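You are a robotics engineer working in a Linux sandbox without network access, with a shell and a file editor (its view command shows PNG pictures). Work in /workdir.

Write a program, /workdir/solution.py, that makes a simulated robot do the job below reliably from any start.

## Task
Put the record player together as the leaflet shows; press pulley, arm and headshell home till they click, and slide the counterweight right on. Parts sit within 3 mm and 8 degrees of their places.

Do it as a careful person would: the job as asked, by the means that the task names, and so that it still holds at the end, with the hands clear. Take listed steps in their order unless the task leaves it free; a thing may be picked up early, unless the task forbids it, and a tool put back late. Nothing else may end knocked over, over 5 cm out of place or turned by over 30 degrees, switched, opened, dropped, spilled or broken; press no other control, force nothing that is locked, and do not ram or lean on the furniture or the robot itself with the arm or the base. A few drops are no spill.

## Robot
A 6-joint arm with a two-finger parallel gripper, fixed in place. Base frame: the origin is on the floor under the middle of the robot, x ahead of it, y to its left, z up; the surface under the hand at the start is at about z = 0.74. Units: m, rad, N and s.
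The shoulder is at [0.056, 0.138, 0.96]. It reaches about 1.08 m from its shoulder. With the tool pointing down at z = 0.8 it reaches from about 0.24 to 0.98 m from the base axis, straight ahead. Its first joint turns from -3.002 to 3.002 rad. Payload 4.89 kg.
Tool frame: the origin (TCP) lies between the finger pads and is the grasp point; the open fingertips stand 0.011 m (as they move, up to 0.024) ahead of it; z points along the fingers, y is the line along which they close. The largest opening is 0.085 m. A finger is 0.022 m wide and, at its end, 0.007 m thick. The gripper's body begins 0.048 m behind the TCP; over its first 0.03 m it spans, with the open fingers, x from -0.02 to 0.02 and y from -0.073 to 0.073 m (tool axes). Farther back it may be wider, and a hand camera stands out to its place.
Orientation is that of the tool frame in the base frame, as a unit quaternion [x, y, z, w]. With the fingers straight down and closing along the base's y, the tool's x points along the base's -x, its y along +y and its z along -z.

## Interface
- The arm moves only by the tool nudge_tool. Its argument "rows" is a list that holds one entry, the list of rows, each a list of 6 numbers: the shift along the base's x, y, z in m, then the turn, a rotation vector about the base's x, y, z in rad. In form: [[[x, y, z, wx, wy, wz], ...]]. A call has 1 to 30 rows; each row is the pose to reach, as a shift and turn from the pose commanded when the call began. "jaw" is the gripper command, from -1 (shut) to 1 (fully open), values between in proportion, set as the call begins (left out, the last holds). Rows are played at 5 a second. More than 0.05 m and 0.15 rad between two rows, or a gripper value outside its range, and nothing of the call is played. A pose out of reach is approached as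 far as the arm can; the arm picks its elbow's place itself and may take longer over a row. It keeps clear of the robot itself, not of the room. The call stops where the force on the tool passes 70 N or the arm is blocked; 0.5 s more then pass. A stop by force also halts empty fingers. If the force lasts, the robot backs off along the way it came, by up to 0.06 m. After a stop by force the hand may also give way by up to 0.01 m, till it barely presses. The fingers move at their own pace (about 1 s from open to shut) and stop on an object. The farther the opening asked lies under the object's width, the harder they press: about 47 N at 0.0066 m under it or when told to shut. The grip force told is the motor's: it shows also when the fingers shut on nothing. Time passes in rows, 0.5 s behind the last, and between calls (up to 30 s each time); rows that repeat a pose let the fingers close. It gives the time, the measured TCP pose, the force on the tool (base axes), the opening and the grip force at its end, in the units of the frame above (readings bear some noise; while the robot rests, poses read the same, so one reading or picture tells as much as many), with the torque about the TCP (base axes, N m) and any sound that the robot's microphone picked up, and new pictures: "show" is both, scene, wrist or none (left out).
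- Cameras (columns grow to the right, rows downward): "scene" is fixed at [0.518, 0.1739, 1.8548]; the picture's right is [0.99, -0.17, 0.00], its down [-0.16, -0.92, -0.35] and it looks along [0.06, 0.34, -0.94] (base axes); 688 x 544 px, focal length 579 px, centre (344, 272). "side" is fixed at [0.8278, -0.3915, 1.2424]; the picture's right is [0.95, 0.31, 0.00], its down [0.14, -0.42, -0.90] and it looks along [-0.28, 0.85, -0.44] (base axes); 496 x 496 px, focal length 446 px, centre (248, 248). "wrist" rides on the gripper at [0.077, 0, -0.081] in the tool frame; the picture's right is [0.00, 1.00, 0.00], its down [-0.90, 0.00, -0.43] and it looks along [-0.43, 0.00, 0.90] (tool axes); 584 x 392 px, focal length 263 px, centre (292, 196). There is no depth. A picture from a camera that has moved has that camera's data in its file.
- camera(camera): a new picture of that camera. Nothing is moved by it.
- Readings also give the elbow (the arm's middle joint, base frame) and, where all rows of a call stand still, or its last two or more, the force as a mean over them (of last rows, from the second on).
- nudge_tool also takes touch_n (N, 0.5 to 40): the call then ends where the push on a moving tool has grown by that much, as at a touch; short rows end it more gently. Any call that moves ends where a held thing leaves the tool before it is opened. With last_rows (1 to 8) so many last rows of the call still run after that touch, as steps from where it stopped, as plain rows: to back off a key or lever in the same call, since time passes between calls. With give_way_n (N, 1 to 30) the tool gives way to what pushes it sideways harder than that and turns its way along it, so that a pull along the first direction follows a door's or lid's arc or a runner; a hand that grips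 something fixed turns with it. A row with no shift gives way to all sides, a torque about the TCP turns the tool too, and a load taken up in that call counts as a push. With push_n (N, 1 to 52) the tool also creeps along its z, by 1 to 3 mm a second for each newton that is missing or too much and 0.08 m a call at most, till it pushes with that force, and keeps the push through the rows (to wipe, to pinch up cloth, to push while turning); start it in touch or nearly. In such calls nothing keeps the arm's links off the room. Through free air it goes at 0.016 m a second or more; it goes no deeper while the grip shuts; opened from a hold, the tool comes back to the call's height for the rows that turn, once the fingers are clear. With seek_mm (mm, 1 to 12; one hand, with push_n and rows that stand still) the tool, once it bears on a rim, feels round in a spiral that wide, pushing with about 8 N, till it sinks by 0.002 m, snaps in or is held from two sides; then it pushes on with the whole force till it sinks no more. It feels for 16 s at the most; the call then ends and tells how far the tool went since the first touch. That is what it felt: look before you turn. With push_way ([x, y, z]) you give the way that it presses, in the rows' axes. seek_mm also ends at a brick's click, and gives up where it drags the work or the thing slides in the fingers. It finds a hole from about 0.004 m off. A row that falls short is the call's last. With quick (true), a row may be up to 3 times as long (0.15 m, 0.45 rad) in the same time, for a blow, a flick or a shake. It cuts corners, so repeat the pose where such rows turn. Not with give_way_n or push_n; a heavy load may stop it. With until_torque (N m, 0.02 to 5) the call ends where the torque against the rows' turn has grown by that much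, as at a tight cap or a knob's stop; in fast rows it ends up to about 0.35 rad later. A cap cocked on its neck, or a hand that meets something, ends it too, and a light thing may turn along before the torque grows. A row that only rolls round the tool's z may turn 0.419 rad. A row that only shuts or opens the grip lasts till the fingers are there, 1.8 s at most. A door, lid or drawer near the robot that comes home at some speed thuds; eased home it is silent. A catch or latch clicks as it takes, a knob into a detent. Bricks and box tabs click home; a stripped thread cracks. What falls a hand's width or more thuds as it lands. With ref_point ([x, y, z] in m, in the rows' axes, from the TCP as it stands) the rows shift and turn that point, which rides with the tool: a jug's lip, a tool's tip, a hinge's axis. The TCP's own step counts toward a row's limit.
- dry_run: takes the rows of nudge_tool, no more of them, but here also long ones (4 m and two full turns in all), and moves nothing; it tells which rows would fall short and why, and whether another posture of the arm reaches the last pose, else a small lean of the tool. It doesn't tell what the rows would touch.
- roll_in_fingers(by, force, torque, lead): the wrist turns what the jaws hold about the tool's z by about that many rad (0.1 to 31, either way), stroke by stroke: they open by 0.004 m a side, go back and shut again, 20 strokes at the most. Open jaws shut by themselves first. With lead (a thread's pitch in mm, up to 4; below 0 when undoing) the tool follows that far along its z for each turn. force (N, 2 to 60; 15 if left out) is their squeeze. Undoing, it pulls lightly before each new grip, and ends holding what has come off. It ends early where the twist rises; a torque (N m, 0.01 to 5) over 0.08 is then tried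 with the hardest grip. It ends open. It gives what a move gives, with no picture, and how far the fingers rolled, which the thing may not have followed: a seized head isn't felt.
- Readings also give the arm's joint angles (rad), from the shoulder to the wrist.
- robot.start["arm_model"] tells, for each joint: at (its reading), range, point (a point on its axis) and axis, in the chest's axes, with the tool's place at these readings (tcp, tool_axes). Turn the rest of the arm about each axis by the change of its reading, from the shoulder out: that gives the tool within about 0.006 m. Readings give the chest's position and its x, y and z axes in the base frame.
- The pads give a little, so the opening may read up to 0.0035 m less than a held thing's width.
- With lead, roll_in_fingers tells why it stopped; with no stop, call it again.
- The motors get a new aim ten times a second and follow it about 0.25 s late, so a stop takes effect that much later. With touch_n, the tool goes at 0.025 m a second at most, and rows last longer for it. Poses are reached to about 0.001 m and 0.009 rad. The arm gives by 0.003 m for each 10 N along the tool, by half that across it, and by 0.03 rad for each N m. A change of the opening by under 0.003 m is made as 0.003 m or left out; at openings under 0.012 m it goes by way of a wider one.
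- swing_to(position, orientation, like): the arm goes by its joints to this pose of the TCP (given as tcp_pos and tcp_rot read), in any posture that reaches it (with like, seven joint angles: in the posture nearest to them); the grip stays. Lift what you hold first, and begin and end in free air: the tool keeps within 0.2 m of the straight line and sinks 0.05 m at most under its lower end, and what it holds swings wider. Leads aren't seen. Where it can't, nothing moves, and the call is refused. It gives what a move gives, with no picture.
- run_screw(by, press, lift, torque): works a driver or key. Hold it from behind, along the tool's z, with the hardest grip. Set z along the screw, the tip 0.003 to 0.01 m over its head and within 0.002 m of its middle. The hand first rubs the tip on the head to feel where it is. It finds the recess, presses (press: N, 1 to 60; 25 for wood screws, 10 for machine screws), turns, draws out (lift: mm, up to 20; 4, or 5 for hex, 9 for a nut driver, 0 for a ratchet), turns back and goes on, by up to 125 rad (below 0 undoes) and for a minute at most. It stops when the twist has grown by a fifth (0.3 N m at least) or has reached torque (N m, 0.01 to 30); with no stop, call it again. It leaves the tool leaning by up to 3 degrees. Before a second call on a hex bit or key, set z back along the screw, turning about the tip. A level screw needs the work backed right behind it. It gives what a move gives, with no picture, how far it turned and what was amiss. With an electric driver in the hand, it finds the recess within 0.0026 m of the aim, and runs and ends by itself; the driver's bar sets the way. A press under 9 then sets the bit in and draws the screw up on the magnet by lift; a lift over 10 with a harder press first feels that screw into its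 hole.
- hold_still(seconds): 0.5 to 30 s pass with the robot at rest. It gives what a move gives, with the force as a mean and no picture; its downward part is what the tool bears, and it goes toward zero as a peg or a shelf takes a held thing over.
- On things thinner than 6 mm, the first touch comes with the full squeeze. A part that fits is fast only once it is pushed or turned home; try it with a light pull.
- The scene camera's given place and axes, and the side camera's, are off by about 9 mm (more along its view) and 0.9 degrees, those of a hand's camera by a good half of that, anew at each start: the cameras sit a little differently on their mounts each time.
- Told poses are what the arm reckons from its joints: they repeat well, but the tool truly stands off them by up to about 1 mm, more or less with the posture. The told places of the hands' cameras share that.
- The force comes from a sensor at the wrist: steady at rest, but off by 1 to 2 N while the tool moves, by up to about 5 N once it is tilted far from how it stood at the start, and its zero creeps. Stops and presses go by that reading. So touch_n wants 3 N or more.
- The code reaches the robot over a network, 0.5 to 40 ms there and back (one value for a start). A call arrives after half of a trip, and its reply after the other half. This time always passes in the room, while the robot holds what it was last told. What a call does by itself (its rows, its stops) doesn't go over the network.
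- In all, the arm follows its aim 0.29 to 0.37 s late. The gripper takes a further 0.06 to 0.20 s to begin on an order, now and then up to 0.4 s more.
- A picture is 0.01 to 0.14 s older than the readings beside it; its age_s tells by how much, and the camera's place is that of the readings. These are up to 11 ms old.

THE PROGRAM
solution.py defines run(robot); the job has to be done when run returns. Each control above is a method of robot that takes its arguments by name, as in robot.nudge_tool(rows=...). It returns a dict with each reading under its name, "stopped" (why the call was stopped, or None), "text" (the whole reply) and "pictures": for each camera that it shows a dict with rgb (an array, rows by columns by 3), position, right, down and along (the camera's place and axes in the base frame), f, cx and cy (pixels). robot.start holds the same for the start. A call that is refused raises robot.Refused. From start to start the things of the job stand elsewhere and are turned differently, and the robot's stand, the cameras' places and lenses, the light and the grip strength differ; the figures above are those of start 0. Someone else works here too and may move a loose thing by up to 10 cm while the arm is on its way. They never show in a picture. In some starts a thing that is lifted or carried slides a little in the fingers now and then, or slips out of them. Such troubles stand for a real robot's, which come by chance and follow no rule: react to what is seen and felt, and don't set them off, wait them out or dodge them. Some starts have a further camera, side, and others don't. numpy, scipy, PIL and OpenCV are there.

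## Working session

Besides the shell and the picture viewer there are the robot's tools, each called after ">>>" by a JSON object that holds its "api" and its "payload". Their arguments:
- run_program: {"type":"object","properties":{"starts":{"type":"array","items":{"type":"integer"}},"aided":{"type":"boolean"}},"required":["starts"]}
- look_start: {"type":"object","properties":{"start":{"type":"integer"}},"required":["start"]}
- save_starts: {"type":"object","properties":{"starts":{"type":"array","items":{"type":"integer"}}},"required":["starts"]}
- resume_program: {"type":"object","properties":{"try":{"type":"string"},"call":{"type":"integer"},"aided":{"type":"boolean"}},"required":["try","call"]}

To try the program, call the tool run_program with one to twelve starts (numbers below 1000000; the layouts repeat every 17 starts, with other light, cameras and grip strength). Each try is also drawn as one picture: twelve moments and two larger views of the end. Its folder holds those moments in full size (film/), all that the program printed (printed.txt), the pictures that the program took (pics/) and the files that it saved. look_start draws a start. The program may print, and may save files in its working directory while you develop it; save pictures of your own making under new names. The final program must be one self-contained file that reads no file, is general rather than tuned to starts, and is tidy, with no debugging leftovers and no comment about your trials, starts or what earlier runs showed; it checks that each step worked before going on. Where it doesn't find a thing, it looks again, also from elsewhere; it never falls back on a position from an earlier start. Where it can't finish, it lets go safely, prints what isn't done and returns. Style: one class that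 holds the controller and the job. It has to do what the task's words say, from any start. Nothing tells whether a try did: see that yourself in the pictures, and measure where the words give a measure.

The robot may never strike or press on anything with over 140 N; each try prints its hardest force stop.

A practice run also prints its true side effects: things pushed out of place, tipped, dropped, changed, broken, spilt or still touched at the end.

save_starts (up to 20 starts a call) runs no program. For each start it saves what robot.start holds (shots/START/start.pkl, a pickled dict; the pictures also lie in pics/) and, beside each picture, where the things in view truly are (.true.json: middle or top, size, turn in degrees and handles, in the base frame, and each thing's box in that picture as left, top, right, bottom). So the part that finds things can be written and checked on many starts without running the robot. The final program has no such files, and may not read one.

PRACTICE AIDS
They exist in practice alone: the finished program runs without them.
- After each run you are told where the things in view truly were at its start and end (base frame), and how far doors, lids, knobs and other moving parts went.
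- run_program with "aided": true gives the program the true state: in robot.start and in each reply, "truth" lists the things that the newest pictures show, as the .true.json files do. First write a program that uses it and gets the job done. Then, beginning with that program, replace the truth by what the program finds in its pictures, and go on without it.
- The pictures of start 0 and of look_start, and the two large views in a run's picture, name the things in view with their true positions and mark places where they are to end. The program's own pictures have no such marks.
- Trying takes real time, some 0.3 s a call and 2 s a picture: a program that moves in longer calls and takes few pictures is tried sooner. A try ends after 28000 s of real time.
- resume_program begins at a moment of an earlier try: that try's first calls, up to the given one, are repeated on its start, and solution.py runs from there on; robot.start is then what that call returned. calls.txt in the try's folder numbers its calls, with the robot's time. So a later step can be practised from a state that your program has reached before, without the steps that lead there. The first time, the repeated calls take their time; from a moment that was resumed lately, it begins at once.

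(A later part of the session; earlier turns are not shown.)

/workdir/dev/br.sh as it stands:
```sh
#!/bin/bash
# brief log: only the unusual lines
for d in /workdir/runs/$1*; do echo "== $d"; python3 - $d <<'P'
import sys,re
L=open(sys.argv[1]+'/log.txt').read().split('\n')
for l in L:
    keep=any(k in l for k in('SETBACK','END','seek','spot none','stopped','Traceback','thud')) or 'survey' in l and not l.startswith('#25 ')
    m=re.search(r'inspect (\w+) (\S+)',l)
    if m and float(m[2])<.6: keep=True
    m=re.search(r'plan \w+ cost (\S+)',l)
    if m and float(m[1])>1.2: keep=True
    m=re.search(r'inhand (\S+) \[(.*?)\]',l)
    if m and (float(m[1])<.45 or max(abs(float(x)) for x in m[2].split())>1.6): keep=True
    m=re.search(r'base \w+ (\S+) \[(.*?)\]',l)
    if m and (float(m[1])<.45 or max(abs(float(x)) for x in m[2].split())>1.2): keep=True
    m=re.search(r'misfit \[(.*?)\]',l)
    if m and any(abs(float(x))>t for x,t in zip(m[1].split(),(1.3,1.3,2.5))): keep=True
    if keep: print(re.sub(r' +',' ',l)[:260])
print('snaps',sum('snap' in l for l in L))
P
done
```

```bash
cd /workdir; dev/br.sh 010
```

```text
== /workdir/runs/010_start10
#40 t116 SETBACK the place is out of reach
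#42 t118 SETBACK the place is out of reach
#44 t120 SETBACK the place is out of reach
#46 t122 SETBACK the place is out of reach
#48 t123 SETBACK the place is out of reach
#50 t125 SETBACK the place is out of reach
#52 t127 SETBACK the place is out of reach
#54 t129 SETBACK the place is out of reach
#56 t130 SETBACK the place is out of reach
#58 t132 SETBACK the place is out of reach
#61 t141 END [] real 115 {'nudge_tool': (43, 55), 'camera': (18, 7)}
snaps 0
== /workdir/runs/010_start11
#26 t50 survey 0
#65 t160 survey 1
#92 t255 SETBACK the pulley is not where it was
#105 t275 SETBACK the pulley is not where it was
#126 t308 inhand 0.75 [-0.5 -1.5 2. -0.1 9.3 0. ] truth d[-4.8 -0. -4.1] tilt 0
#126 t308 base plinth 0.81 [-0.1 1.2 1.3 0. -0. -0.1]
#146 t342 inspect pulley 0.81 [525. -98.1 802.7] up [-0.0, 0.0, 1.0] truth d[-6. 0.9 -2.3] tilt 0 misfit [-1.7 0.5 0.3]
#164 t369 inhand 0.88 [-2.5 -0.8 -0.3 -0.1 -0.6 -0. ] truth d[-3.9 2. -3.4] tilt 2
#176 t390 inspect idler 0.78 [ 547.3 -116.1 805.4] up [-0.0, 0.0, 1.0] truth d[-5.7 -0.1 -0.6] tilt 0 misfit [-0.8 2.5 0.4]
#204 t430 base plinth 0.74 [ 0.8 1.6 -0.5 0. -0.1 -0.3]
#214 t447 inspect hub 0.84 [ 580.7 -141.5 811.6] up [0.0, 0.0, 1.0] truth d[-5.3 -0.5 -1.4] tilt 0 misfit [-1.5 2.4 0.1]
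#226 t466 inspect hub 0.90 [ 580.7 -141. 812. ] up [0.0, 0.0, 1.0] truth d[-5.3 -0. -1. ] tilt 0 misfit [-1.5 1.1 0. ]
#244 t498 inhand 0.61 [ 4.5 0.1 5.1 0.3 -3.9 0.4] truth d[-4.3 2.6 -4.8] tilt 0
#273 t548 inhand 0.60 [ 5.7 -0.9 2.9 0.6 -2.6 0. ] truth d[-4.8 2.4 -2.6] tilt 1
#283 t567 inspect mat 0.99 [ 579.5 -140. 826. ] up [0.0, 0.0, 1.0] truth d[-6.5 1. 1. ] tilt 0 misfit [-0.1 2.2 0.6]
#290 t576 inspect plinth 0.50 [ 621. -134.7 800. ] up [0.0, 0.0, 1.0] truth d[-5. 1.3 7. ] tilt 0
#323 t643 survey 0
#345 t697 survey 1
#369 t753 survey 2
#369 t753 SETBACK the plinth is not to be seen
#376 t785 END ['pulley', 'idler', 'hub', 'platter'] real 551 {'nudge_tool': (237, 359), 'camera': (139, 47)}
snaps 1
== /workdir/runs/010_start5
#59 t156 inhand 0.63 [-1.7 0.2 2.2 -0. 5.4 0. ] truth d[ 2.9 1.5 -2.4] tilt 180
 #63 t171 {'push_n': 10, 'seek_mm': 4} n3 p[507.6 476.9 827.9] F[ 0.1 -1.1 1. ] w13.9 the tool went since the first touch: [-0.0033, -0.0057, -0.0073] | stops so far: 1, the hardest at 80 N | stopped in row 3: the force on the tool passed its limit at 80 N (th
 #64 t172 {'seconds': 1.0} n0 p[507. 477. 827.9] F[-1.2 -0.5 1.4] w13.9 stops so far: 2, the hardest at 80 N | stopped: the force on the tool passed its limit at 70 N (the readings are from after the stop); the commanded pose is now the measured one
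 #69 t181 {'touch_n': 5} n10 p[512.6 480.6 836.8] F[ 0.1 -0.2 0. ] w0.0 stops so far: 2, the hardest at 80 N | stopped in row 10: touch
#84 t204 inspect pulley 0.84 [510.1 478.8 804.9] up [0.0, -0.0, 1.0] truth d[ 0.1 -0.2 -0.1] tilt 180 misfit [ 0.5 11. 0.1]
 #105 t243 {'touch_n': 6} n13 p[518.9 484.7 835. ] F[-0.2 -0.1 0.3] w13.6 stops so far: 2, the hardest at 80 N | stopped in row 6: touch
 #106 t260 {'push_n': 10, 'seek_mm': 4} n3 p[518.9 484.8 834.9] F[-1.1 1.7 7.3] w13.6 the tool went since the first touch: [0.0, 0.0001, -0.0001] | stops so far: 2, the hardest at 80 N
#112 t269 inhand 0.67 [-1.8 -0.3 1.8 -0. -2.7 -0. ] truth d[ 1.8 -0.9 -2.5] tilt 179
 #115 t275 {'touch_n': 6} n13 p[518.9 485.6 834.6] F[ 0.3 -0.1 0.5] w13.6 stops so far: 2, the hardest at 80 N | stopped in row 7: touch
 #116 t292 {'push_n': 10, 'seek_mm': 4} n3 p[518.1 486. 834.5] F[-2.6 1.2 7.2] w13.6 the tool went since the first touch: [-0.0005, 0.0005, -0.0002] | stops so far: 2, the hardest at 80 N
 #126 t308 {'touch_n': 6} n13 p[519.2 484.9 834.2] F[ 0.7 -0.4 0.4] w13.6 stops so far: 2, the hardest at 80 N | stopped in row 8: touch
 #127 t326 {'push_n': 10, 'seek_mm': 4} n3 p[518.8 485.2 834.2] F[-1.8 -0.2 7.8] w13.6 the tool went since the first touch: [-0.0004, 0.0002, 0.0] | stops so far: 2, the hardest at 80 N
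 #134 t341 {'touch_n': 4} n7 p[513.3 480.8 822.9] F[ 0.4 -0.4 0.7] w13.6 stops so far: 2, the hardest at 80 N | stopped in row 7: touch
#136 t344 SETBACK the pulley does not go in
#149 t362 inspect pulley 0.72 [509. 462.1 792.5] up [-1.0, -0.0, 0.0] truth d[ 0. 0.1 -0.5] tilt 90 misfit [-6. 18.6 90. ]
#160 t401 inhand 0.43 [-0.7 0.1 0. -0. 0.1 0. ] truth d[ 0.6 -0.1 -0. ] tilt 90
#170 t416 plan pulley cost 3.4 slants 29 59 w14 o30 r30 seat 1 1s
#184 t440 inhand 0.69 [-3.6 0.2 2.2 0. -4.8 0.1] truth d[-0.4 0.9 -4.3] tilt 179
 #189 t451 {'touch_n': 4} n15 p[593.7 -57.8 768.6] F[-0.6 -0.4 1.5] w13.9 stops so far: 2, the hardest at 80 N | stopped in row 15: touch
#191 t453 SETBACK the pulley has slid too far in the fingers
#199 t463 plan pulley cost 3.4 slants 29 60 w14 o30 r30 seat 1 1s
#213 t487 inhand 0.70 [-5.3 -0.1 3.9 0. -6.1 0. ] truth d[-1.6 0.5 -6.8] tilt 180
 #218 t498 {'touch_n': 4} n16 p[588. -56.9 768.8] F[ 0.6 -0.2 1.3] w13.9 stops so far: 2, the hardest at 80 N | stopped in row 16: touch
#220 t501 SETBACK the pulley has slid too far in the fingers
#228 t511 plan pulley cost 3.4 slants 30 60 w14 o30 r30 seat 1 1s
#242 t535 inhand 0.70 [-3.6 -0.1 1.4 0. -7. 0.1] truth d[-0.6 0.7 -4. ] tilt 180
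#245 t542 inhand 0.51 [ 3.8 -0.7 -1.4 -0. 3.4 -0. ] truth d[ 1.1 -0.7 -0.5] tilt 97
 #246 t545 {'touch_n': 4} n16 p[585.6 -58.5 769.1] F[ 0.4 -0.5 1.9] w13.6 stops so far: 2, the hardest at 80 N | stopped in row 15: touch
#248 t547 SETBACK the pulley has slid too far in the fingers
#256 t557 plan pulley cost 3.4 slants 29 60 w14 o30 r30 seat 1 1s
#270 t582 inhand 0.67 [-2.8 -0.1 0.6 0. -5.5 0. ] truth d[-0.1 0.3 -2.1] tilt 179
 #275 t593 {'touch_n': 4} n15 p[583.5 -60. 769.1] F[0. 0. 2.1] w13.9 stops so far: 2, the hardest at 80 N | stopped in row 15: touch
#277 t596 SETBACK the pulley has slid too far in the fingers
#285 t606 plan pulley cost 3.4 slants 29 60 w14 o30 r30 seat 1 1s
#299 t630 inhand 0.70 [-3.3 0.5 0.9 0. -7.9 0.1] truth d[-0.4 0.7 -2.7] tilt 180
#303 t637 inhand 0.57 [ 0.8 -0.9 1.6 -0. 3.6 -0. ] truth d[ 4. -1.1 -1.7] tilt 98
 #304 t641 {'touch_n': 4} n16 p[578.2 -61. 768.8] F[ 0.9 -0.9 1.2] w13.9 stops so far: 2, the hardest at 80 N | stopped in row 16: touch
#306 t643 SETBACK the pulley has slid too far in the fingers
#314 t653 plan pulley cost 3.4 slants 30 60 w14 o30 r30 seat 1 1s
 #330 t681 {'touch_n': 6} n13 p[533.1 475.4 828.8] F[ 2.8 -1.3 -0.9] w13.6 stops so far: 2, the hardest at 80 N | stopped in row 7: touch
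 #331 t699 {'push_n': 10, 'seek_mm': 4} n3 p[534.3 475.4 827.4] F[-0.4 2.1 7.5] w13.6 the tool went since the first touch: [0.0012, -0.0002, -0.0015] | stops so far: 2, the hardest at 80 N
#337 t707 inhand 0.70 [-1.7 -0.6 1.5 0. -7.6 0. ] truth d[-1.7 0.4 -4.2] tilt 178
 #342 t718 {'touch_n': 4} n16 p[576.2 -61.7 769.4] F[ 0.1 -1. 1.4] w13.6 stops so far: 2, the hardest at 80 N | stopped in row 16: touch
#344 t720 SETBACK the pulley has slid too far in the fingers
#352 t730 plan pulley cost 3.4 slants 29 60 w14 o30 r30 seat 1 1s
#365 t753 inhand 0.71 [-4.8 -0.1 3. 0. -6.5 0. ] truth d[-1.4 0.5 -6. ] tilt 179
 #370 t764 {'touch_n': 4} n15 p[570.5 -62. 769.1] F[ 0.2 -1. 1.7] w13.9 stops so far: 2, the hardest at 80 N | stopped in row 15: touch
#372 t766 SETBACK the pulley has slid too far in the fingers
#374 t772 END [] real 670 {'nudge_tool': (268, 512), 'camera': (105, 35), 'hold_still': (1, 1)}
snaps 0
```

```bash
cd /workdir; ls; ls runs | tail -20; wc -l src/*.py dev/*.py
```

```text
build.py
dev
pics
runs
shots
solution.py
src
start0
003_start12
004_start12
005_start12
006_start0
006_start10
006_start11
006_start5
007_start109
007_start127
007_start18
007_start184
007_start202
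007_start36
007_start54
007_start72
008_start18
009_start18
010_start10
010_start11
010_start5
   201 src/00_head.py
    15 src/10_init.py
   209 src/20_see.py
   201 src/30_search.py
   215 src/40_plan.py
   228 src/50_move.py
   220 src/60_job.py
    68 dev/base.py
    15 dev/dv.py
    24 dev/e1.py
    27 dev/e2.py
    21 dev/e3.py
   135 dev/fit0.py
    19 dev/g1.py
    22 dev/g2.py
    19 dev/g3.py
    22 dev/g4.py
    37 dev/lib.py
    14 dev/mont.py
    29 dev/t0.py
    39 dev/t1.py
    10 dev/t2.py
    12 dev/t3.py
    18 dev/t4.py
    20 dev/t5.py
    66 dev/tail.py
    14 dev/vw.py
  1920 total
```

```bash
cd /workdir; cat src/00_head.py src/10_init.py src/20_see.py
```

```text
"""Puts the record player together with one arm, guided by the wrist camera and by touch.

Every part is described by a few cylinders and boxes. These models are matched to the
pictures to find the parts, to see how they sit in the fingers and to check each step, and
they are the obstacles when grips and moves are chosen. Poses are 4 x 4 matrices in metres;
the tables of dimensions are in millimetres.
"""
import itertools
import re
from types import SimpleNamespace

import cv2
import numpy as np
from scipy.spatial.transform import Rotation

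MM = 0.001
DEG = np.pi / 180
X, Y, Z = np.eye(3)


def unit(v):
    return np.asarray(v, float) / np.linalg.norm(v, axis=-1, keepdims=True)


def shift(x, y=None, z=None):
    """A pure shift, from a vector or from three numbers."""
    pose = np.eye(4)
    pose[:3, 3] = x if y is None else (x, y, z)
    return pose


def turn(rotvec):
    """A pure turn, from a rotation vector."""
    pose = np.eye(4)
    pose[:3, :3] = cv2.Rodrigues(np.asarray(rotvec, float))[0]
    return pose


def inv(pose):
    return np.linalg.inv(pose)


def apply(pose, points):
    return np.asarray(points) @ pose[:3, :3].T + pose[:3, 3]


def twisted(pose, twist):
    """The pose after a shift and a turn about its own origin, both in the outer axes."""
    result = turn(twist[3:]) @ pose
    result[:3, 3] = pose[:3, 3] + twist[:3]
    return result


def twist_between(start, end):
    rotvec = Rotation.from_matrix(end[:3, :3] @ start[:3, :3].T).as_rotvec()
    return np.r_[end[:3, 3] - start[:3, 3], rotvec]


def angle_between(a, b):
    return np.arccos(np.clip(unit(a) @ unit(b), -1, 1))


def aligned(pose, own, way):
    """The pose turned about its origin, as little as can be, so that its axis own lies along way."""
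    now = pose[:3, :3] @ own
    axis = np.cross(now, way)
    if np.linalg.norm(axis) < 1e-9:
        axis = np.cross(now, [0.6, 0.48, 0.64])
    return twisted(pose, np.r_[0, 0, 0, unit(axis) * angle_between(now, way)])


def heading(vector):
    return np.arctan2(vector[1], vector[0])


def post(x, y, low, high, radius, colour, rims=(0, 1)):
    """A cylinder along z; rims names the ends whose rim shows as an edge."""
    return SimpleNamespace(frame=shift(x * MM, y * MM, 0), radius=radius * MM, colour=colour, rims=rims,
                           low=np.array([-radius, -radius, low]) * MM, high=np.array([radius, radius, high]) * MM)


def rod(low, high, radius, colour, rims=(0, 1)):
    """A cylinder on the y axis."""
    solid = post(0, 0, low, high, radius, colour, rims)
    solid.frame = turn(-90 * DEG * X)
    return solid


def block(xs, ys, zs, colour, lean=0):
    low, high = np.array([xs, ys, zs]).T * MM
    return SimpleNamespace(frame=turn(-lean * DEG * X), radius=None, colour=colour, low=low, high=high)


# Places on the plinth, from the middle of its footprint.
MOTOR, IDLER_POST, BEARING, PILLAR, FORK = (-89, 49), (-69.6, 29.6), (-40, 0), (108, 55), (108, -45)
# Platter and mat: radius of the hub, outer radius of the windows, half the width of a spoke.
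WINDOW = (22.1 * MM, 58 * MM, 9.1 * MM)

SOLIDS = {
    "leaflet": [block((-210, 210), (0, 4), (0, 305), "print", lean=30)],
    "plinth": [block((-155, 155), (-115, 115), (12, 43), "walnut"),
               post(*BEARING, 45, 58.3, 12, "brass"), post(*BEARING, 58.3, 58.4, 5.2, "black", (1,)),
               post(*MOTOR, 45, 55.5, 16, "metal"), post(*MOTOR, 55.5, 66.7, 1.5, "metal", (1,)),
               post(*IDLER_POST, 45, 61, 6.5, "black"), post(*IDLER_POST, 61, 70, 3, "metal", (1,)),
               post(*PILLAR, 45, 49, 20, "black"), post(*PILLAR, 49, 84.4, 14, "metal"),
               post(*PILLAR, 84.4, 84.5, 5.1, "metal", (1,)), post(*FORK, 45, 96, 4.4, "black", (0,)),
               block((100.5, 115.5), (-49, -41), (96, 99), "black"),
               block((100.5, 103.1), (-49, -41), (99, 105.5), "black"),
               block((112.9, 115.5), (-49, -41), (99, 105.5), "black")],
    "tray": [block((-115, 115), (-150, 150), (0, 9.5), "wood"),
             post(-75, 20, 10, 22, 11, "wood"), post(-75, 20, 22, 22.1, 5.3, "black", (1,)),
             post(75, 75, 10, 24, 12, "wood"), post(75, 75, 24, 24.1, 5.3, "black", (1,)),
             post(75, -25, 10, 34, 4, "wood", ()), block((68, 82), (-29, -21), (34, 44), "wood")],
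    "pulley": [post(0, 0, 0, 13.2, 7, "brass"), post(0, 0, -0.1, 0, 2.3, "black", (0,))],
    "idler": [post(0, 0, 0.4, 7, 20, "black"), post(0, 0, 0, 7.4, 12.6, "metal")],
    "hub": [post(0, 0, 0, 16, 5, "metal", ()), post(0, 0, 16, 26.3, 21, "cream"),
            post(0, 0, 26.3, 52, 3.5, "metal")],
    "platter": [post(0, 0, 0, 10, 94.7, "metal", (1,))],
    "mat": [post(0, 0, 0, 3, 91, "cork", (1,))],
    "weight": [post(0, 0, 0, 14.3, 25.8, "brass"), post(0, 0, 14.3, 24, 11, "brass", ()),
               post(0, 0, 24, 34, 18.9, "brass"), post(0, 0, -0.1, 0, 4.5, "black", (0,))],
    "arm": [post(0, 0, -17, 9.5, 13, "black"), post(0, 0, 9.5, 11.8, 8.1, "metal", (1,)),
            post(0, 0, -31, -17, 4.7, "metal", (0,)), rod(-115.2, -12, 4, "metal", ()),
            rod(-130.3, -115.2, 6.8, "black"), rod(10, 24.2, 8, "black", (1,)), rod(24.2, 56, 4.6, "metal", (1,))],
    "counterweight": [post(0, 0, -9, 9, 14.9, "black"), post(0, 0, -9.1, 9.1, 5, "black")],
    "headshell": [block((-8.7, 8.7), (-44, -6.4), (2.4, 4.8), "black"), block((-8, 8), (-42, -12.3), (-7.8, 2.4), "red"),
                  block((-8, 8), (-42, -12.3), (-12.2, -7.8), "metal"),
                  block((8.7, 22), (-35.2, -30.3), (3.3, 4.6), "black"),
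                  rod(-7.1, 0, 5.5, "metal"), rod(0, 9.3, 3, "brass", (1,))],
}
SPOKED = ("platter", "mat")
ROUND = ("pulley", "idler", "hub", "weight", "counterweight")
# The leans about its own y, in degrees, in which a part can lie; the usual one comes first.
POSTURES = {"pulley": (0, 90, 180), "idler": (0, 20), "hub": (0, 45, 122), "weight": (0, 17, 105, 180),
            "counterweight": (90, 0), "arm": (90, -90, 0), "headshell": (0, 90, -90, 180)}

# Log of red over green, of green over blue, and of green, each less the table's; then their spreads.
PAINTS = {"table": (0, 0, -0.04, 0.025, 0.035, 0.2), "wood": (0.26, 0.44, -0.05, 0.045, 0.09, 0.3),
          "walnut": (0.37, 0.27, -0.77, 0.08, 0.11, 0.25), "cork": (0.38, 0.54, -0.34, 0.035, 0.06, 0.2),
          "brass": (0.34, 0.85, -0.4, 0.09, 0.19, 0.35), "cream": (0.03, 0.1, 0.34, 0.025, 0.035, 0.15),
          "metal": (0.04, 0.06, 0, 0.04, 0.06, 0.35), "black": (0.08, 0.12, -1.25, 0.12, 0.2, 0.35),
          "red": (0.97, 0.48, -1.2, 0.25, 0.15, 0.4)}
PAINT = {colour: index for index, colour in enumerate(PAINTS)}
PAINT["print"] = len(PAINTS)
# The table's height and the ranges of x and y that are searched.
TABLE, WORKSPACE = 0.74, ((-0.2, 1.25), (-0.9, 1.1))
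# The likeness at which a part is believed, and that at which no better fit is sought.
LIKENESS, SURE = 0.55, 0.7
# The height of the peg stand under platter and mat.
STAND = 0.03
# Where the tray holds parts.
HOLDERS = {"idler": shift(-0.075, -0.055, 0.019), "counterweight": shift(0, 0.1, 0.026) @ turn(-90 * DEG * X),
           "headshell": shift(0, -0.04, 0.022), "arm": shift(0.075, 0.075, 0.041)}


def seat(on, pose, way, entry, short=0, clicks=False):
    """Where a part belongs on another, the way in, its length, and how far short of the end it may be let go."""
    return SimpleNamespace(on=on, pose=pose, way=way, entry=entry * MM, short=short * MM, clicks=clicks)


def on_plinth(place, height):
    return shift(np.array([*place, height]) * MM)


# The steps, in the leaflet's order.
SEATS = {"pulley": seat("plinth", on_plinth(MOTOR, 58), -Z, 9.5, short=4.5, clicks=True),
         "idler": seat("plinth", on_plinth(IDLER_POST, 62), -Z, 9),
         "hub": seat("plinth", on_plinth(BEARING, 46.5), -Z, 12.5),
         "platter": seat("plinth", on_plinth(BEARING, 74), -Z, 27),
         "mat": seat("plinth", on_plinth(BEARING, 84), -Z, 17, short=3),
         "weight": seat("plinth", on_plinth(BEARING, 87), -Z, 14),
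         "arm": seat("plinth", on_plinth(PILLAR, 104), -Z, 13, short=3, clicks=True),
         "counterweight": seat("arm", shift(0, 33.2 * MM, 0) @ turn(-90 * DEG * X), -Y, 32),
         "headshell": seat("arm", shift(0, -130.3 * MM, 0), Y, 10, clicks=True)}


def handle(frame, low, high, width, spins=(0,)):
    """A line along the frame's z on which pads close, along the frame's y turned by one of the spins."""
    return SimpleNamespace(frame=frame @ shift(0, 0, (low + high) / 2 * MM), length=(high - low) * MM, width=width * MM, spins=spins)


UPRIGHT, LENGTHWISE, ACROSS_SPOKES = np.eye(4), turn(-90 * DEG * X), turn(45 * DEG * Z)
HANDLES = {"pulley": [handle(UPRIGHT, 0, 13.5, 14)], "idler": [handle(UPRIGHT, 0.5, 7, 40)],
           "hub": [handle(UPRIGHT, 16, 26, 42)], "platter": [handle(ACROSS_SPOKES, 0, 10, 47.8)],
           "mat": [handle(ACROSS_SPOKES, 0, 3, 47.8)],
           "weight": [handle(UPRIGHT, 24, 33.5, 37.8), handle(UPRIGHT, 0, 14, 51.6)],
           "arm": [handle(UPRIGHT, -17, 9.5, 26, (90, 270)), handle(LENGTHWISE, 26, 56, 9.2, range(0, 360, 15)),
                   handle(LENGTHWISE, -50, -15, 8, range(0, 360, 15))],
           "counterweight": [handle(UPRIGHT, -9, 9, 30)],
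           "headshell": [handle(LENGTHWISE @ shift(0, -2 * MM, 0), -29, -7, 17.4, (90, 270))]}

# The tool with its fingers down and the camera toward the robot; half a pad's width; the widest opening.
DOWN, PAD, OPEN = turn(180 * DEG * Y), 0.011, 0.085


class Setback(Exception):
    """Something did not go as planned; the step is begun anew."""


# The camera's place and line of sight in the tool frame.
LENS, GAZE = np.array([0.077, 0, -0.081]), unit([-0.43, 0, 0.9])
    """The controller and the job."""

    def __init__(self, robot):
        self.robot = robot
        self.models = {name: self.build_model(name) for name in SOLIDS}
        self.hands, self.grip_lists = {}, {}
        self.shoulder = np.add(robot.start["chest position"], robot.start["arm_model"]["point"][0])
        self.mount, self.calibrated, self.grey = np.eye(4), False, np.zeros(3)
        self.table, self.bare = TABLE, None
        self.poses, self.done, self.doubted = {}, [], set()
        self.presses = self.placings = 0
        self.held = self.held_width = self.grip = None
        self.tool, self.width, self.force, self.clicked = None, OPEN, None, False
        self.note(robot.start)

    # ------------------------------------------------------------------ models

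    def build_model(self, name):
        """Samples the sharp edges and the surface of a part."""
        edges, skin = [], []
        solids = SOLIDS[name]

        def arc(frame, radius, z, first=0.0, last=2 * np.pi):
            count = int(np.clip((last - first) * radius / MM, 6, 150))
            a = first + (np.arange(count) + 0.5) / count * (last - first)
            points = np.c_[radius * np.cos(a), radius * np.sin(a), np.full(count, z)]
            edges.append(np.c_[apply(frame, points), np.c_[-np.sin(a), np.cos(a), 0 * a] @ frame[:3, :3].T])

        for solid in solids:
            if solid.radius:
                for end in solid.rims:
                    arc(solid.frame, solid.radius, (solid.low, solid.high)[end][2])
            else:
                corners = np.array(list(itertools.product(*zip(solid.low, solid.high))))
                edges += [self.line(*apply(solid.frame, ends)) for ends in itertools.combinations(corners, 2)
                          if np.not_equal(*ends).sum() == 1]
            skin.append(self.surface(solid, np.clip(np.median(solid.high - solid.low) / 12, 3 * MM, 9 * MM)))
        if name in SPOKED:
            inner, outer, half = WINDOW
            top = solids[0].high[2]
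            for quarter in range(4):
                frame = turn(quarter * 90 * DEG * Z)
                for radius in (inner, outer):
                    arc(frame, radius, top, np.arcsin(half / radius), np.arccos(half / radius))
                for side in (half, -half):
                    ends = [(np.sqrt(radius ** 2 - half ** 2), side, top) for radius in (inner, outer)]
                    edges.append(self.line(*apply(frame, ends)))
        skin = np.vstack(skin)
        if name in SPOKED:
            skin = skin[self.window_depth(skin) < 0]
        return SimpleNamespace(edges=np.vstack(edges), skin=skin, middle=(skin.min(0) + skin.max(0)) / 2,
                               size=np.linalg.norm(np.ptp(skin, axis=0)))

    @staticmethod
    def line(a, b):
        """Points between a and b, each with the line's direction."""
        count = int(np.clip(np.linalg.norm(b - a) / (1.2 * MM), 2, 70))
        share = (np.arange(count) + 1.0) / (count + 1)
        return np.c_[a + share[:, None] * (b - a), np.tile(unit(b - a), (count, 1))]

    @staticmethod
    def surface(solid, step):
        """Points spread over a solid's surface."""
        axes = [np.linspace(a, b, int(np.ceil((b - a) / step)) + 1) for a, b in zip(solid.low, solid.high)]
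        if not solid.radius:
            grid = np.stack(np.meshgrid(*axes), -1).reshape(-1, 3)
            return apply(solid.frame, grid[((grid == solid.low) | (grid == solid.high)).any(1)])
        points = []
        for radius in np.arange(solid.radius, 0, -step):
            a = np.linspace(0, 2 * np.pi, 4 * max(2, int(2 * radius / step)), endpoint=False)
            for z in axes[2] if radius == solid.radius else axes[2][[0, -1]]:
                points.append(np.c_[radius * np.cos(a), radius * np.sin(a), np.full(len(a), z)])
        return apply(solid.frame, np.vstack(points))

    @staticmethod
    def window_depth(points):
        """How far points lie within a window of the platter or the mat."""
        inner, outer, half = WINDOW
        radius = np.hypot(points[..., 0], points[..., 1])
        return np.minimum(np.minimum(radius - inner, outer - radius), np.abs(points[..., :2]).min(-1) - half)

    def cast(self, name, eye, rays):
        """Depth at which each ray from eye first meets the part (all in its frame), and the solid met."""
        depth, which = np.full(len(rays), np.inf), np.full(len(rays), -1)
        for index, solid in enumerate(SOLIDS[name]):
            start = (eye - solid.frame[:3, 3]) @ solid.frame[:3, :3]
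            way = np.asarray(rays) @ solid.frame[:3, :3] + 1e-12
            low, high = (solid.low + 2e-5 - start) / way, (solid.high - 2e-5 - start) / way
            enter, leave = np.minimum(low, high).max(1), np.maximum(low, high).min(1)
            if solid.radius:
                a, b = way[:, 0] ** 2 + way[:, 1] ** 2, way[:, :2] @ start[:2]
                square = b * b - a * (start[:2] @ start[:2] - (solid.radius - 6e-5) ** 2)
                root = np.sqrt(np.maximum(square, 0))
                enter, leave = np.maximum(enter, (-b - root) / a), np.minimum(leave, (-b + root) / a)
            hit = (enter < leave) & (enter > 0) & (enter < depth)
            if name in SPOKED:
                hit &= self.window_depth(start + enter[:, None] * way) < 0
            depth[hit], which[hit] = enter[hit], index
        return depth, which

    def outline(self, name, pose, view, others=(), stride=1):
        """The part's visible edge points: in the base frame, in the picture, and their normals there."""
        camera = self.camera_pose(view)
        eye = apply(inv(pose), camera[:3, 3])
        edges = [self.models[name].edges]
        for solid in SOLIDS[name]:
            if solid.radius and solid.high[2] - solid.low[2] > 2.5 * MM:
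                seen_from = apply(inv(solid.frame), eye)
                spread = np.arccos(min(1.0, solid.radius / (np.hypot(*seen_from[:2]) + 1e-9)))
                for a in heading(seen_from) + np.array([spread, -spread]) if spread else ():
                    ends = [(solid.radius * np.cos(a), solid.radius * np.sin(a), end[2]) for end in (solid.low, solid.high)]
                    edges.append(self.line(*apply(solid.frame, ends)))
        edges = np.vstack(edges)[::stride]
        points = apply(pose, edges[:, :3])
        shown = self.cast(name, eye, edges[:, :3] - eye)[0] > 0.998
        for other, other_pose in others:
            other_eye = apply(inv(other_pose), camera[:3, 3])
            shown &= self.cast(other, other_eye, apply(inv(other_pose), points) - other_eye)[0] > 0.995
        shown &= (points - camera[:3, 3]) @ camera[:3, 2] > 0.02
        points, tangents = points[shown], edges[shown, 3:] @ pose[:3, :3].T
        pixels = self.project(view, points)
        along = self.project(view, points + 1e-4 * tangents) - pixels + 1e-12
        return points, pixels, unit(along[:, ::-1] * [-1, 1])

    # ------------------------------------------------------------------ pictures

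    def camera_pose(self, view):
        return shift(view.slack) @ view.told @ self.mount

    def project(self, view, points):
        local = apply(inv(self.camera_pose(view)), points)
        return local[..., :2] / np.maximum(local[..., 2:], 0.005) * view.focal + view.centre

    def rays(self, view, pixels):
        pixels = np.asarray(pixels, float)
        local = np.concatenate([(pixels - view.centre) / view.focal, np.ones(pixels.shape[:-1] + (1,))], -1)
        return local @ self.camera_pose(view)[:3, :3].T

    def onto_level(self, view, pixels, height):
        eye, rays = self.camera_pose(view)[:3, 3], self.rays(view, pixels)
        return eye + rays * (height - eye[2]) / np.minimum(rays[..., 2:], -1e-3)

    @staticmethod
    def usable(view, pixels):
        """Which pixels lie in the picture and are not covered by the gripper."""
        column, row = np.rint(pixels).astype(int).T
        height, width = view.free.shape
        return view.free[row.clip(0, height - 1), column.clip(0, width - 1)]

    @staticmethod
    def nearest_edges(view, pixels, normals, reach):
        """Offset along each normal to the best edge within reach, and that edge's strength."""
        steps = np.arange(-reach - 1, reach + 1.01, 0.25)
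        profile = 0
        for aside in (-1, 0, 1):
            at = (pixels + aside * normals[:, ::-1] * [-1, 1])[:, None] + steps[:, None] * normals[:, None]
            profile = profile + cv2.remap(view.image, at.astype(np.float32), None, cv2.INTER_CUBIC) / 3
        slope, steps = np.linalg.norm(profile[:, 4:] - profile[:, :-4], axis=2), steps[3:-3]
        before, here, after = slope[:, :-2], slope[:, 1:-1], slope[:, 2:]
        merit = np.where((here >= before) & (here > after) & (here > 3),
                         np.sqrt(here) * np.exp(-0.85 * (steps / reach) ** 2), 0)
        best = np.arange(len(pixels)), merit.argmax(1)
        bend = np.minimum(before[best] - 2 * here[best] + after[best], -1e-6)
        offsets = steps[best[1]] + 0.125 * np.clip((before[best] - after[best]) / bend, -1, 1)
        return offsets, np.where(merit[best] > 0, np.minimum(here[best] / 12, 1), 0)

    def edge_terms(self, name, pose, view, reach, others=()):
        """Matched edge points: their pixel offsets, strengths, and how each moves with the part."""
        points, pixels, normals = self.outline(name, pose, view, others)
        keep = self.usable(view, pixels)
        points, pixels, normals = points[keep], pixels[keep], normals[keep]
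        if not len(points):
            return points, np.zeros(0), np.zeros(0), np.zeros((0, 3))
        offsets, strengths = self.nearest_edges(view, pixels, normals, reach)
        camera = self.camera_pose(view)
        depth = (points - camera[:3, 3]) @ camera[:3, 2]
        gain = np.c_[normals * view.focal, -((pixels - view.centre) * normals).sum(1)] / depth[:, None]
        return points, offsets, strengths, gain @ camera[:3, :3].T

    @staticmethod
    def robust_step(jacobian, offsets, strengths, reach, stiffness, strain):
        """One least-squares step that discounts stray edges and is drawn toward a prior."""
        step = np.zeros(jacobian.shape[1])
        for _ in range(6):
            weights = strengths / (1 + ((offsets - jacobian @ step) / max(0.35, reach / 4)) ** 2)
            step = np.linalg.solve(jacobian.T @ (weights[:, None] * jacobian) + stiffness,
                                   jacobian.T @ (weights * offsets) - stiffness @ strain)
        return step

    def refine(self, name, pose, views, doubt, reaches=(5, 3.5, 2.5, 2, 1.5, 1.5), others=(), axes=np.eye(3)):
        """Fits the part's edges to the pictures; doubt is how far each of six freedoms, in axes, may go."""
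        prior, both = pose, np.kron(np.eye(2), axes)
        stiffness = both @ np.diag(1 / np.square(doubt)) @ both.T
        for reach in reaches:
            terms = [self.edge_terms(name, pose, view, reach, others) for view in views]
            points, offsets, strengths, gain = (np.concatenate(column) for column in zip(*terms))
            jacobian = np.c_[gain, np.cross(points - pose[:3, 3], gain)]
            pose = twisted(pose, self.robust_step(jacobian, offsets, strengths, reach, stiffness, twist_between(prior, pose)))
        return pose

    def calibrate(self, plinth, views):
        """Finds how the camera really sits on the hand, from views of the plinth from all round."""
        count = len(views)
        doubt = np.r_[[0.05] * 3, 0.001, 0.001, 0.2, [0.008] * 3, [0.015] * 3, [0.0002] * 3 * count]
        for reach in (12, 9, 6, 4, 3, 2, 1.5, 1.5, 1.5):
            terms = []
            for index, view in enumerate(views):
                points, offsets, strengths, gain = self.edge_terms("plinth", plinth, view, reach)
                camera = self.camera_pose(view)
                jacobian = np.zeros((len(points), len(doubt)))
                jacobian[:, :6] = np.c_[gain, np.cross(points - plinth[:3, 3], gain)]
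                jacobian[:, 6:9] = -gain @ view.told[:3, :3]
                jacobian[:, 9:12] = -np.cross(points - camera[:3, 3], gain) @ view.told[:3, :3]
                jacobian[:, 12 + 3 * index:15 + 3 * index] = -gain
                terms.append((jacobian, offsets, strengths))
            strain = np.r_[np.zeros(3), np.cross(Z, plinth[:3, 2]), twist_between(np.eye(4), self.mount),
                           np.ravel([view.slack for view in views])]
            step = self.robust_step(*(np.concatenate(column) for column in zip(*terms)), reach,
                                    np.diag(1 / doubt ** 2), strain)
            plinth, self.mount = twisted(plinth, step[:6]), twisted(self.mount, step[6:12])
            for view, slack in zip(views, step[12:].reshape(-1, 3)):
                view.slack = view.slack + slack
        return plinth
```

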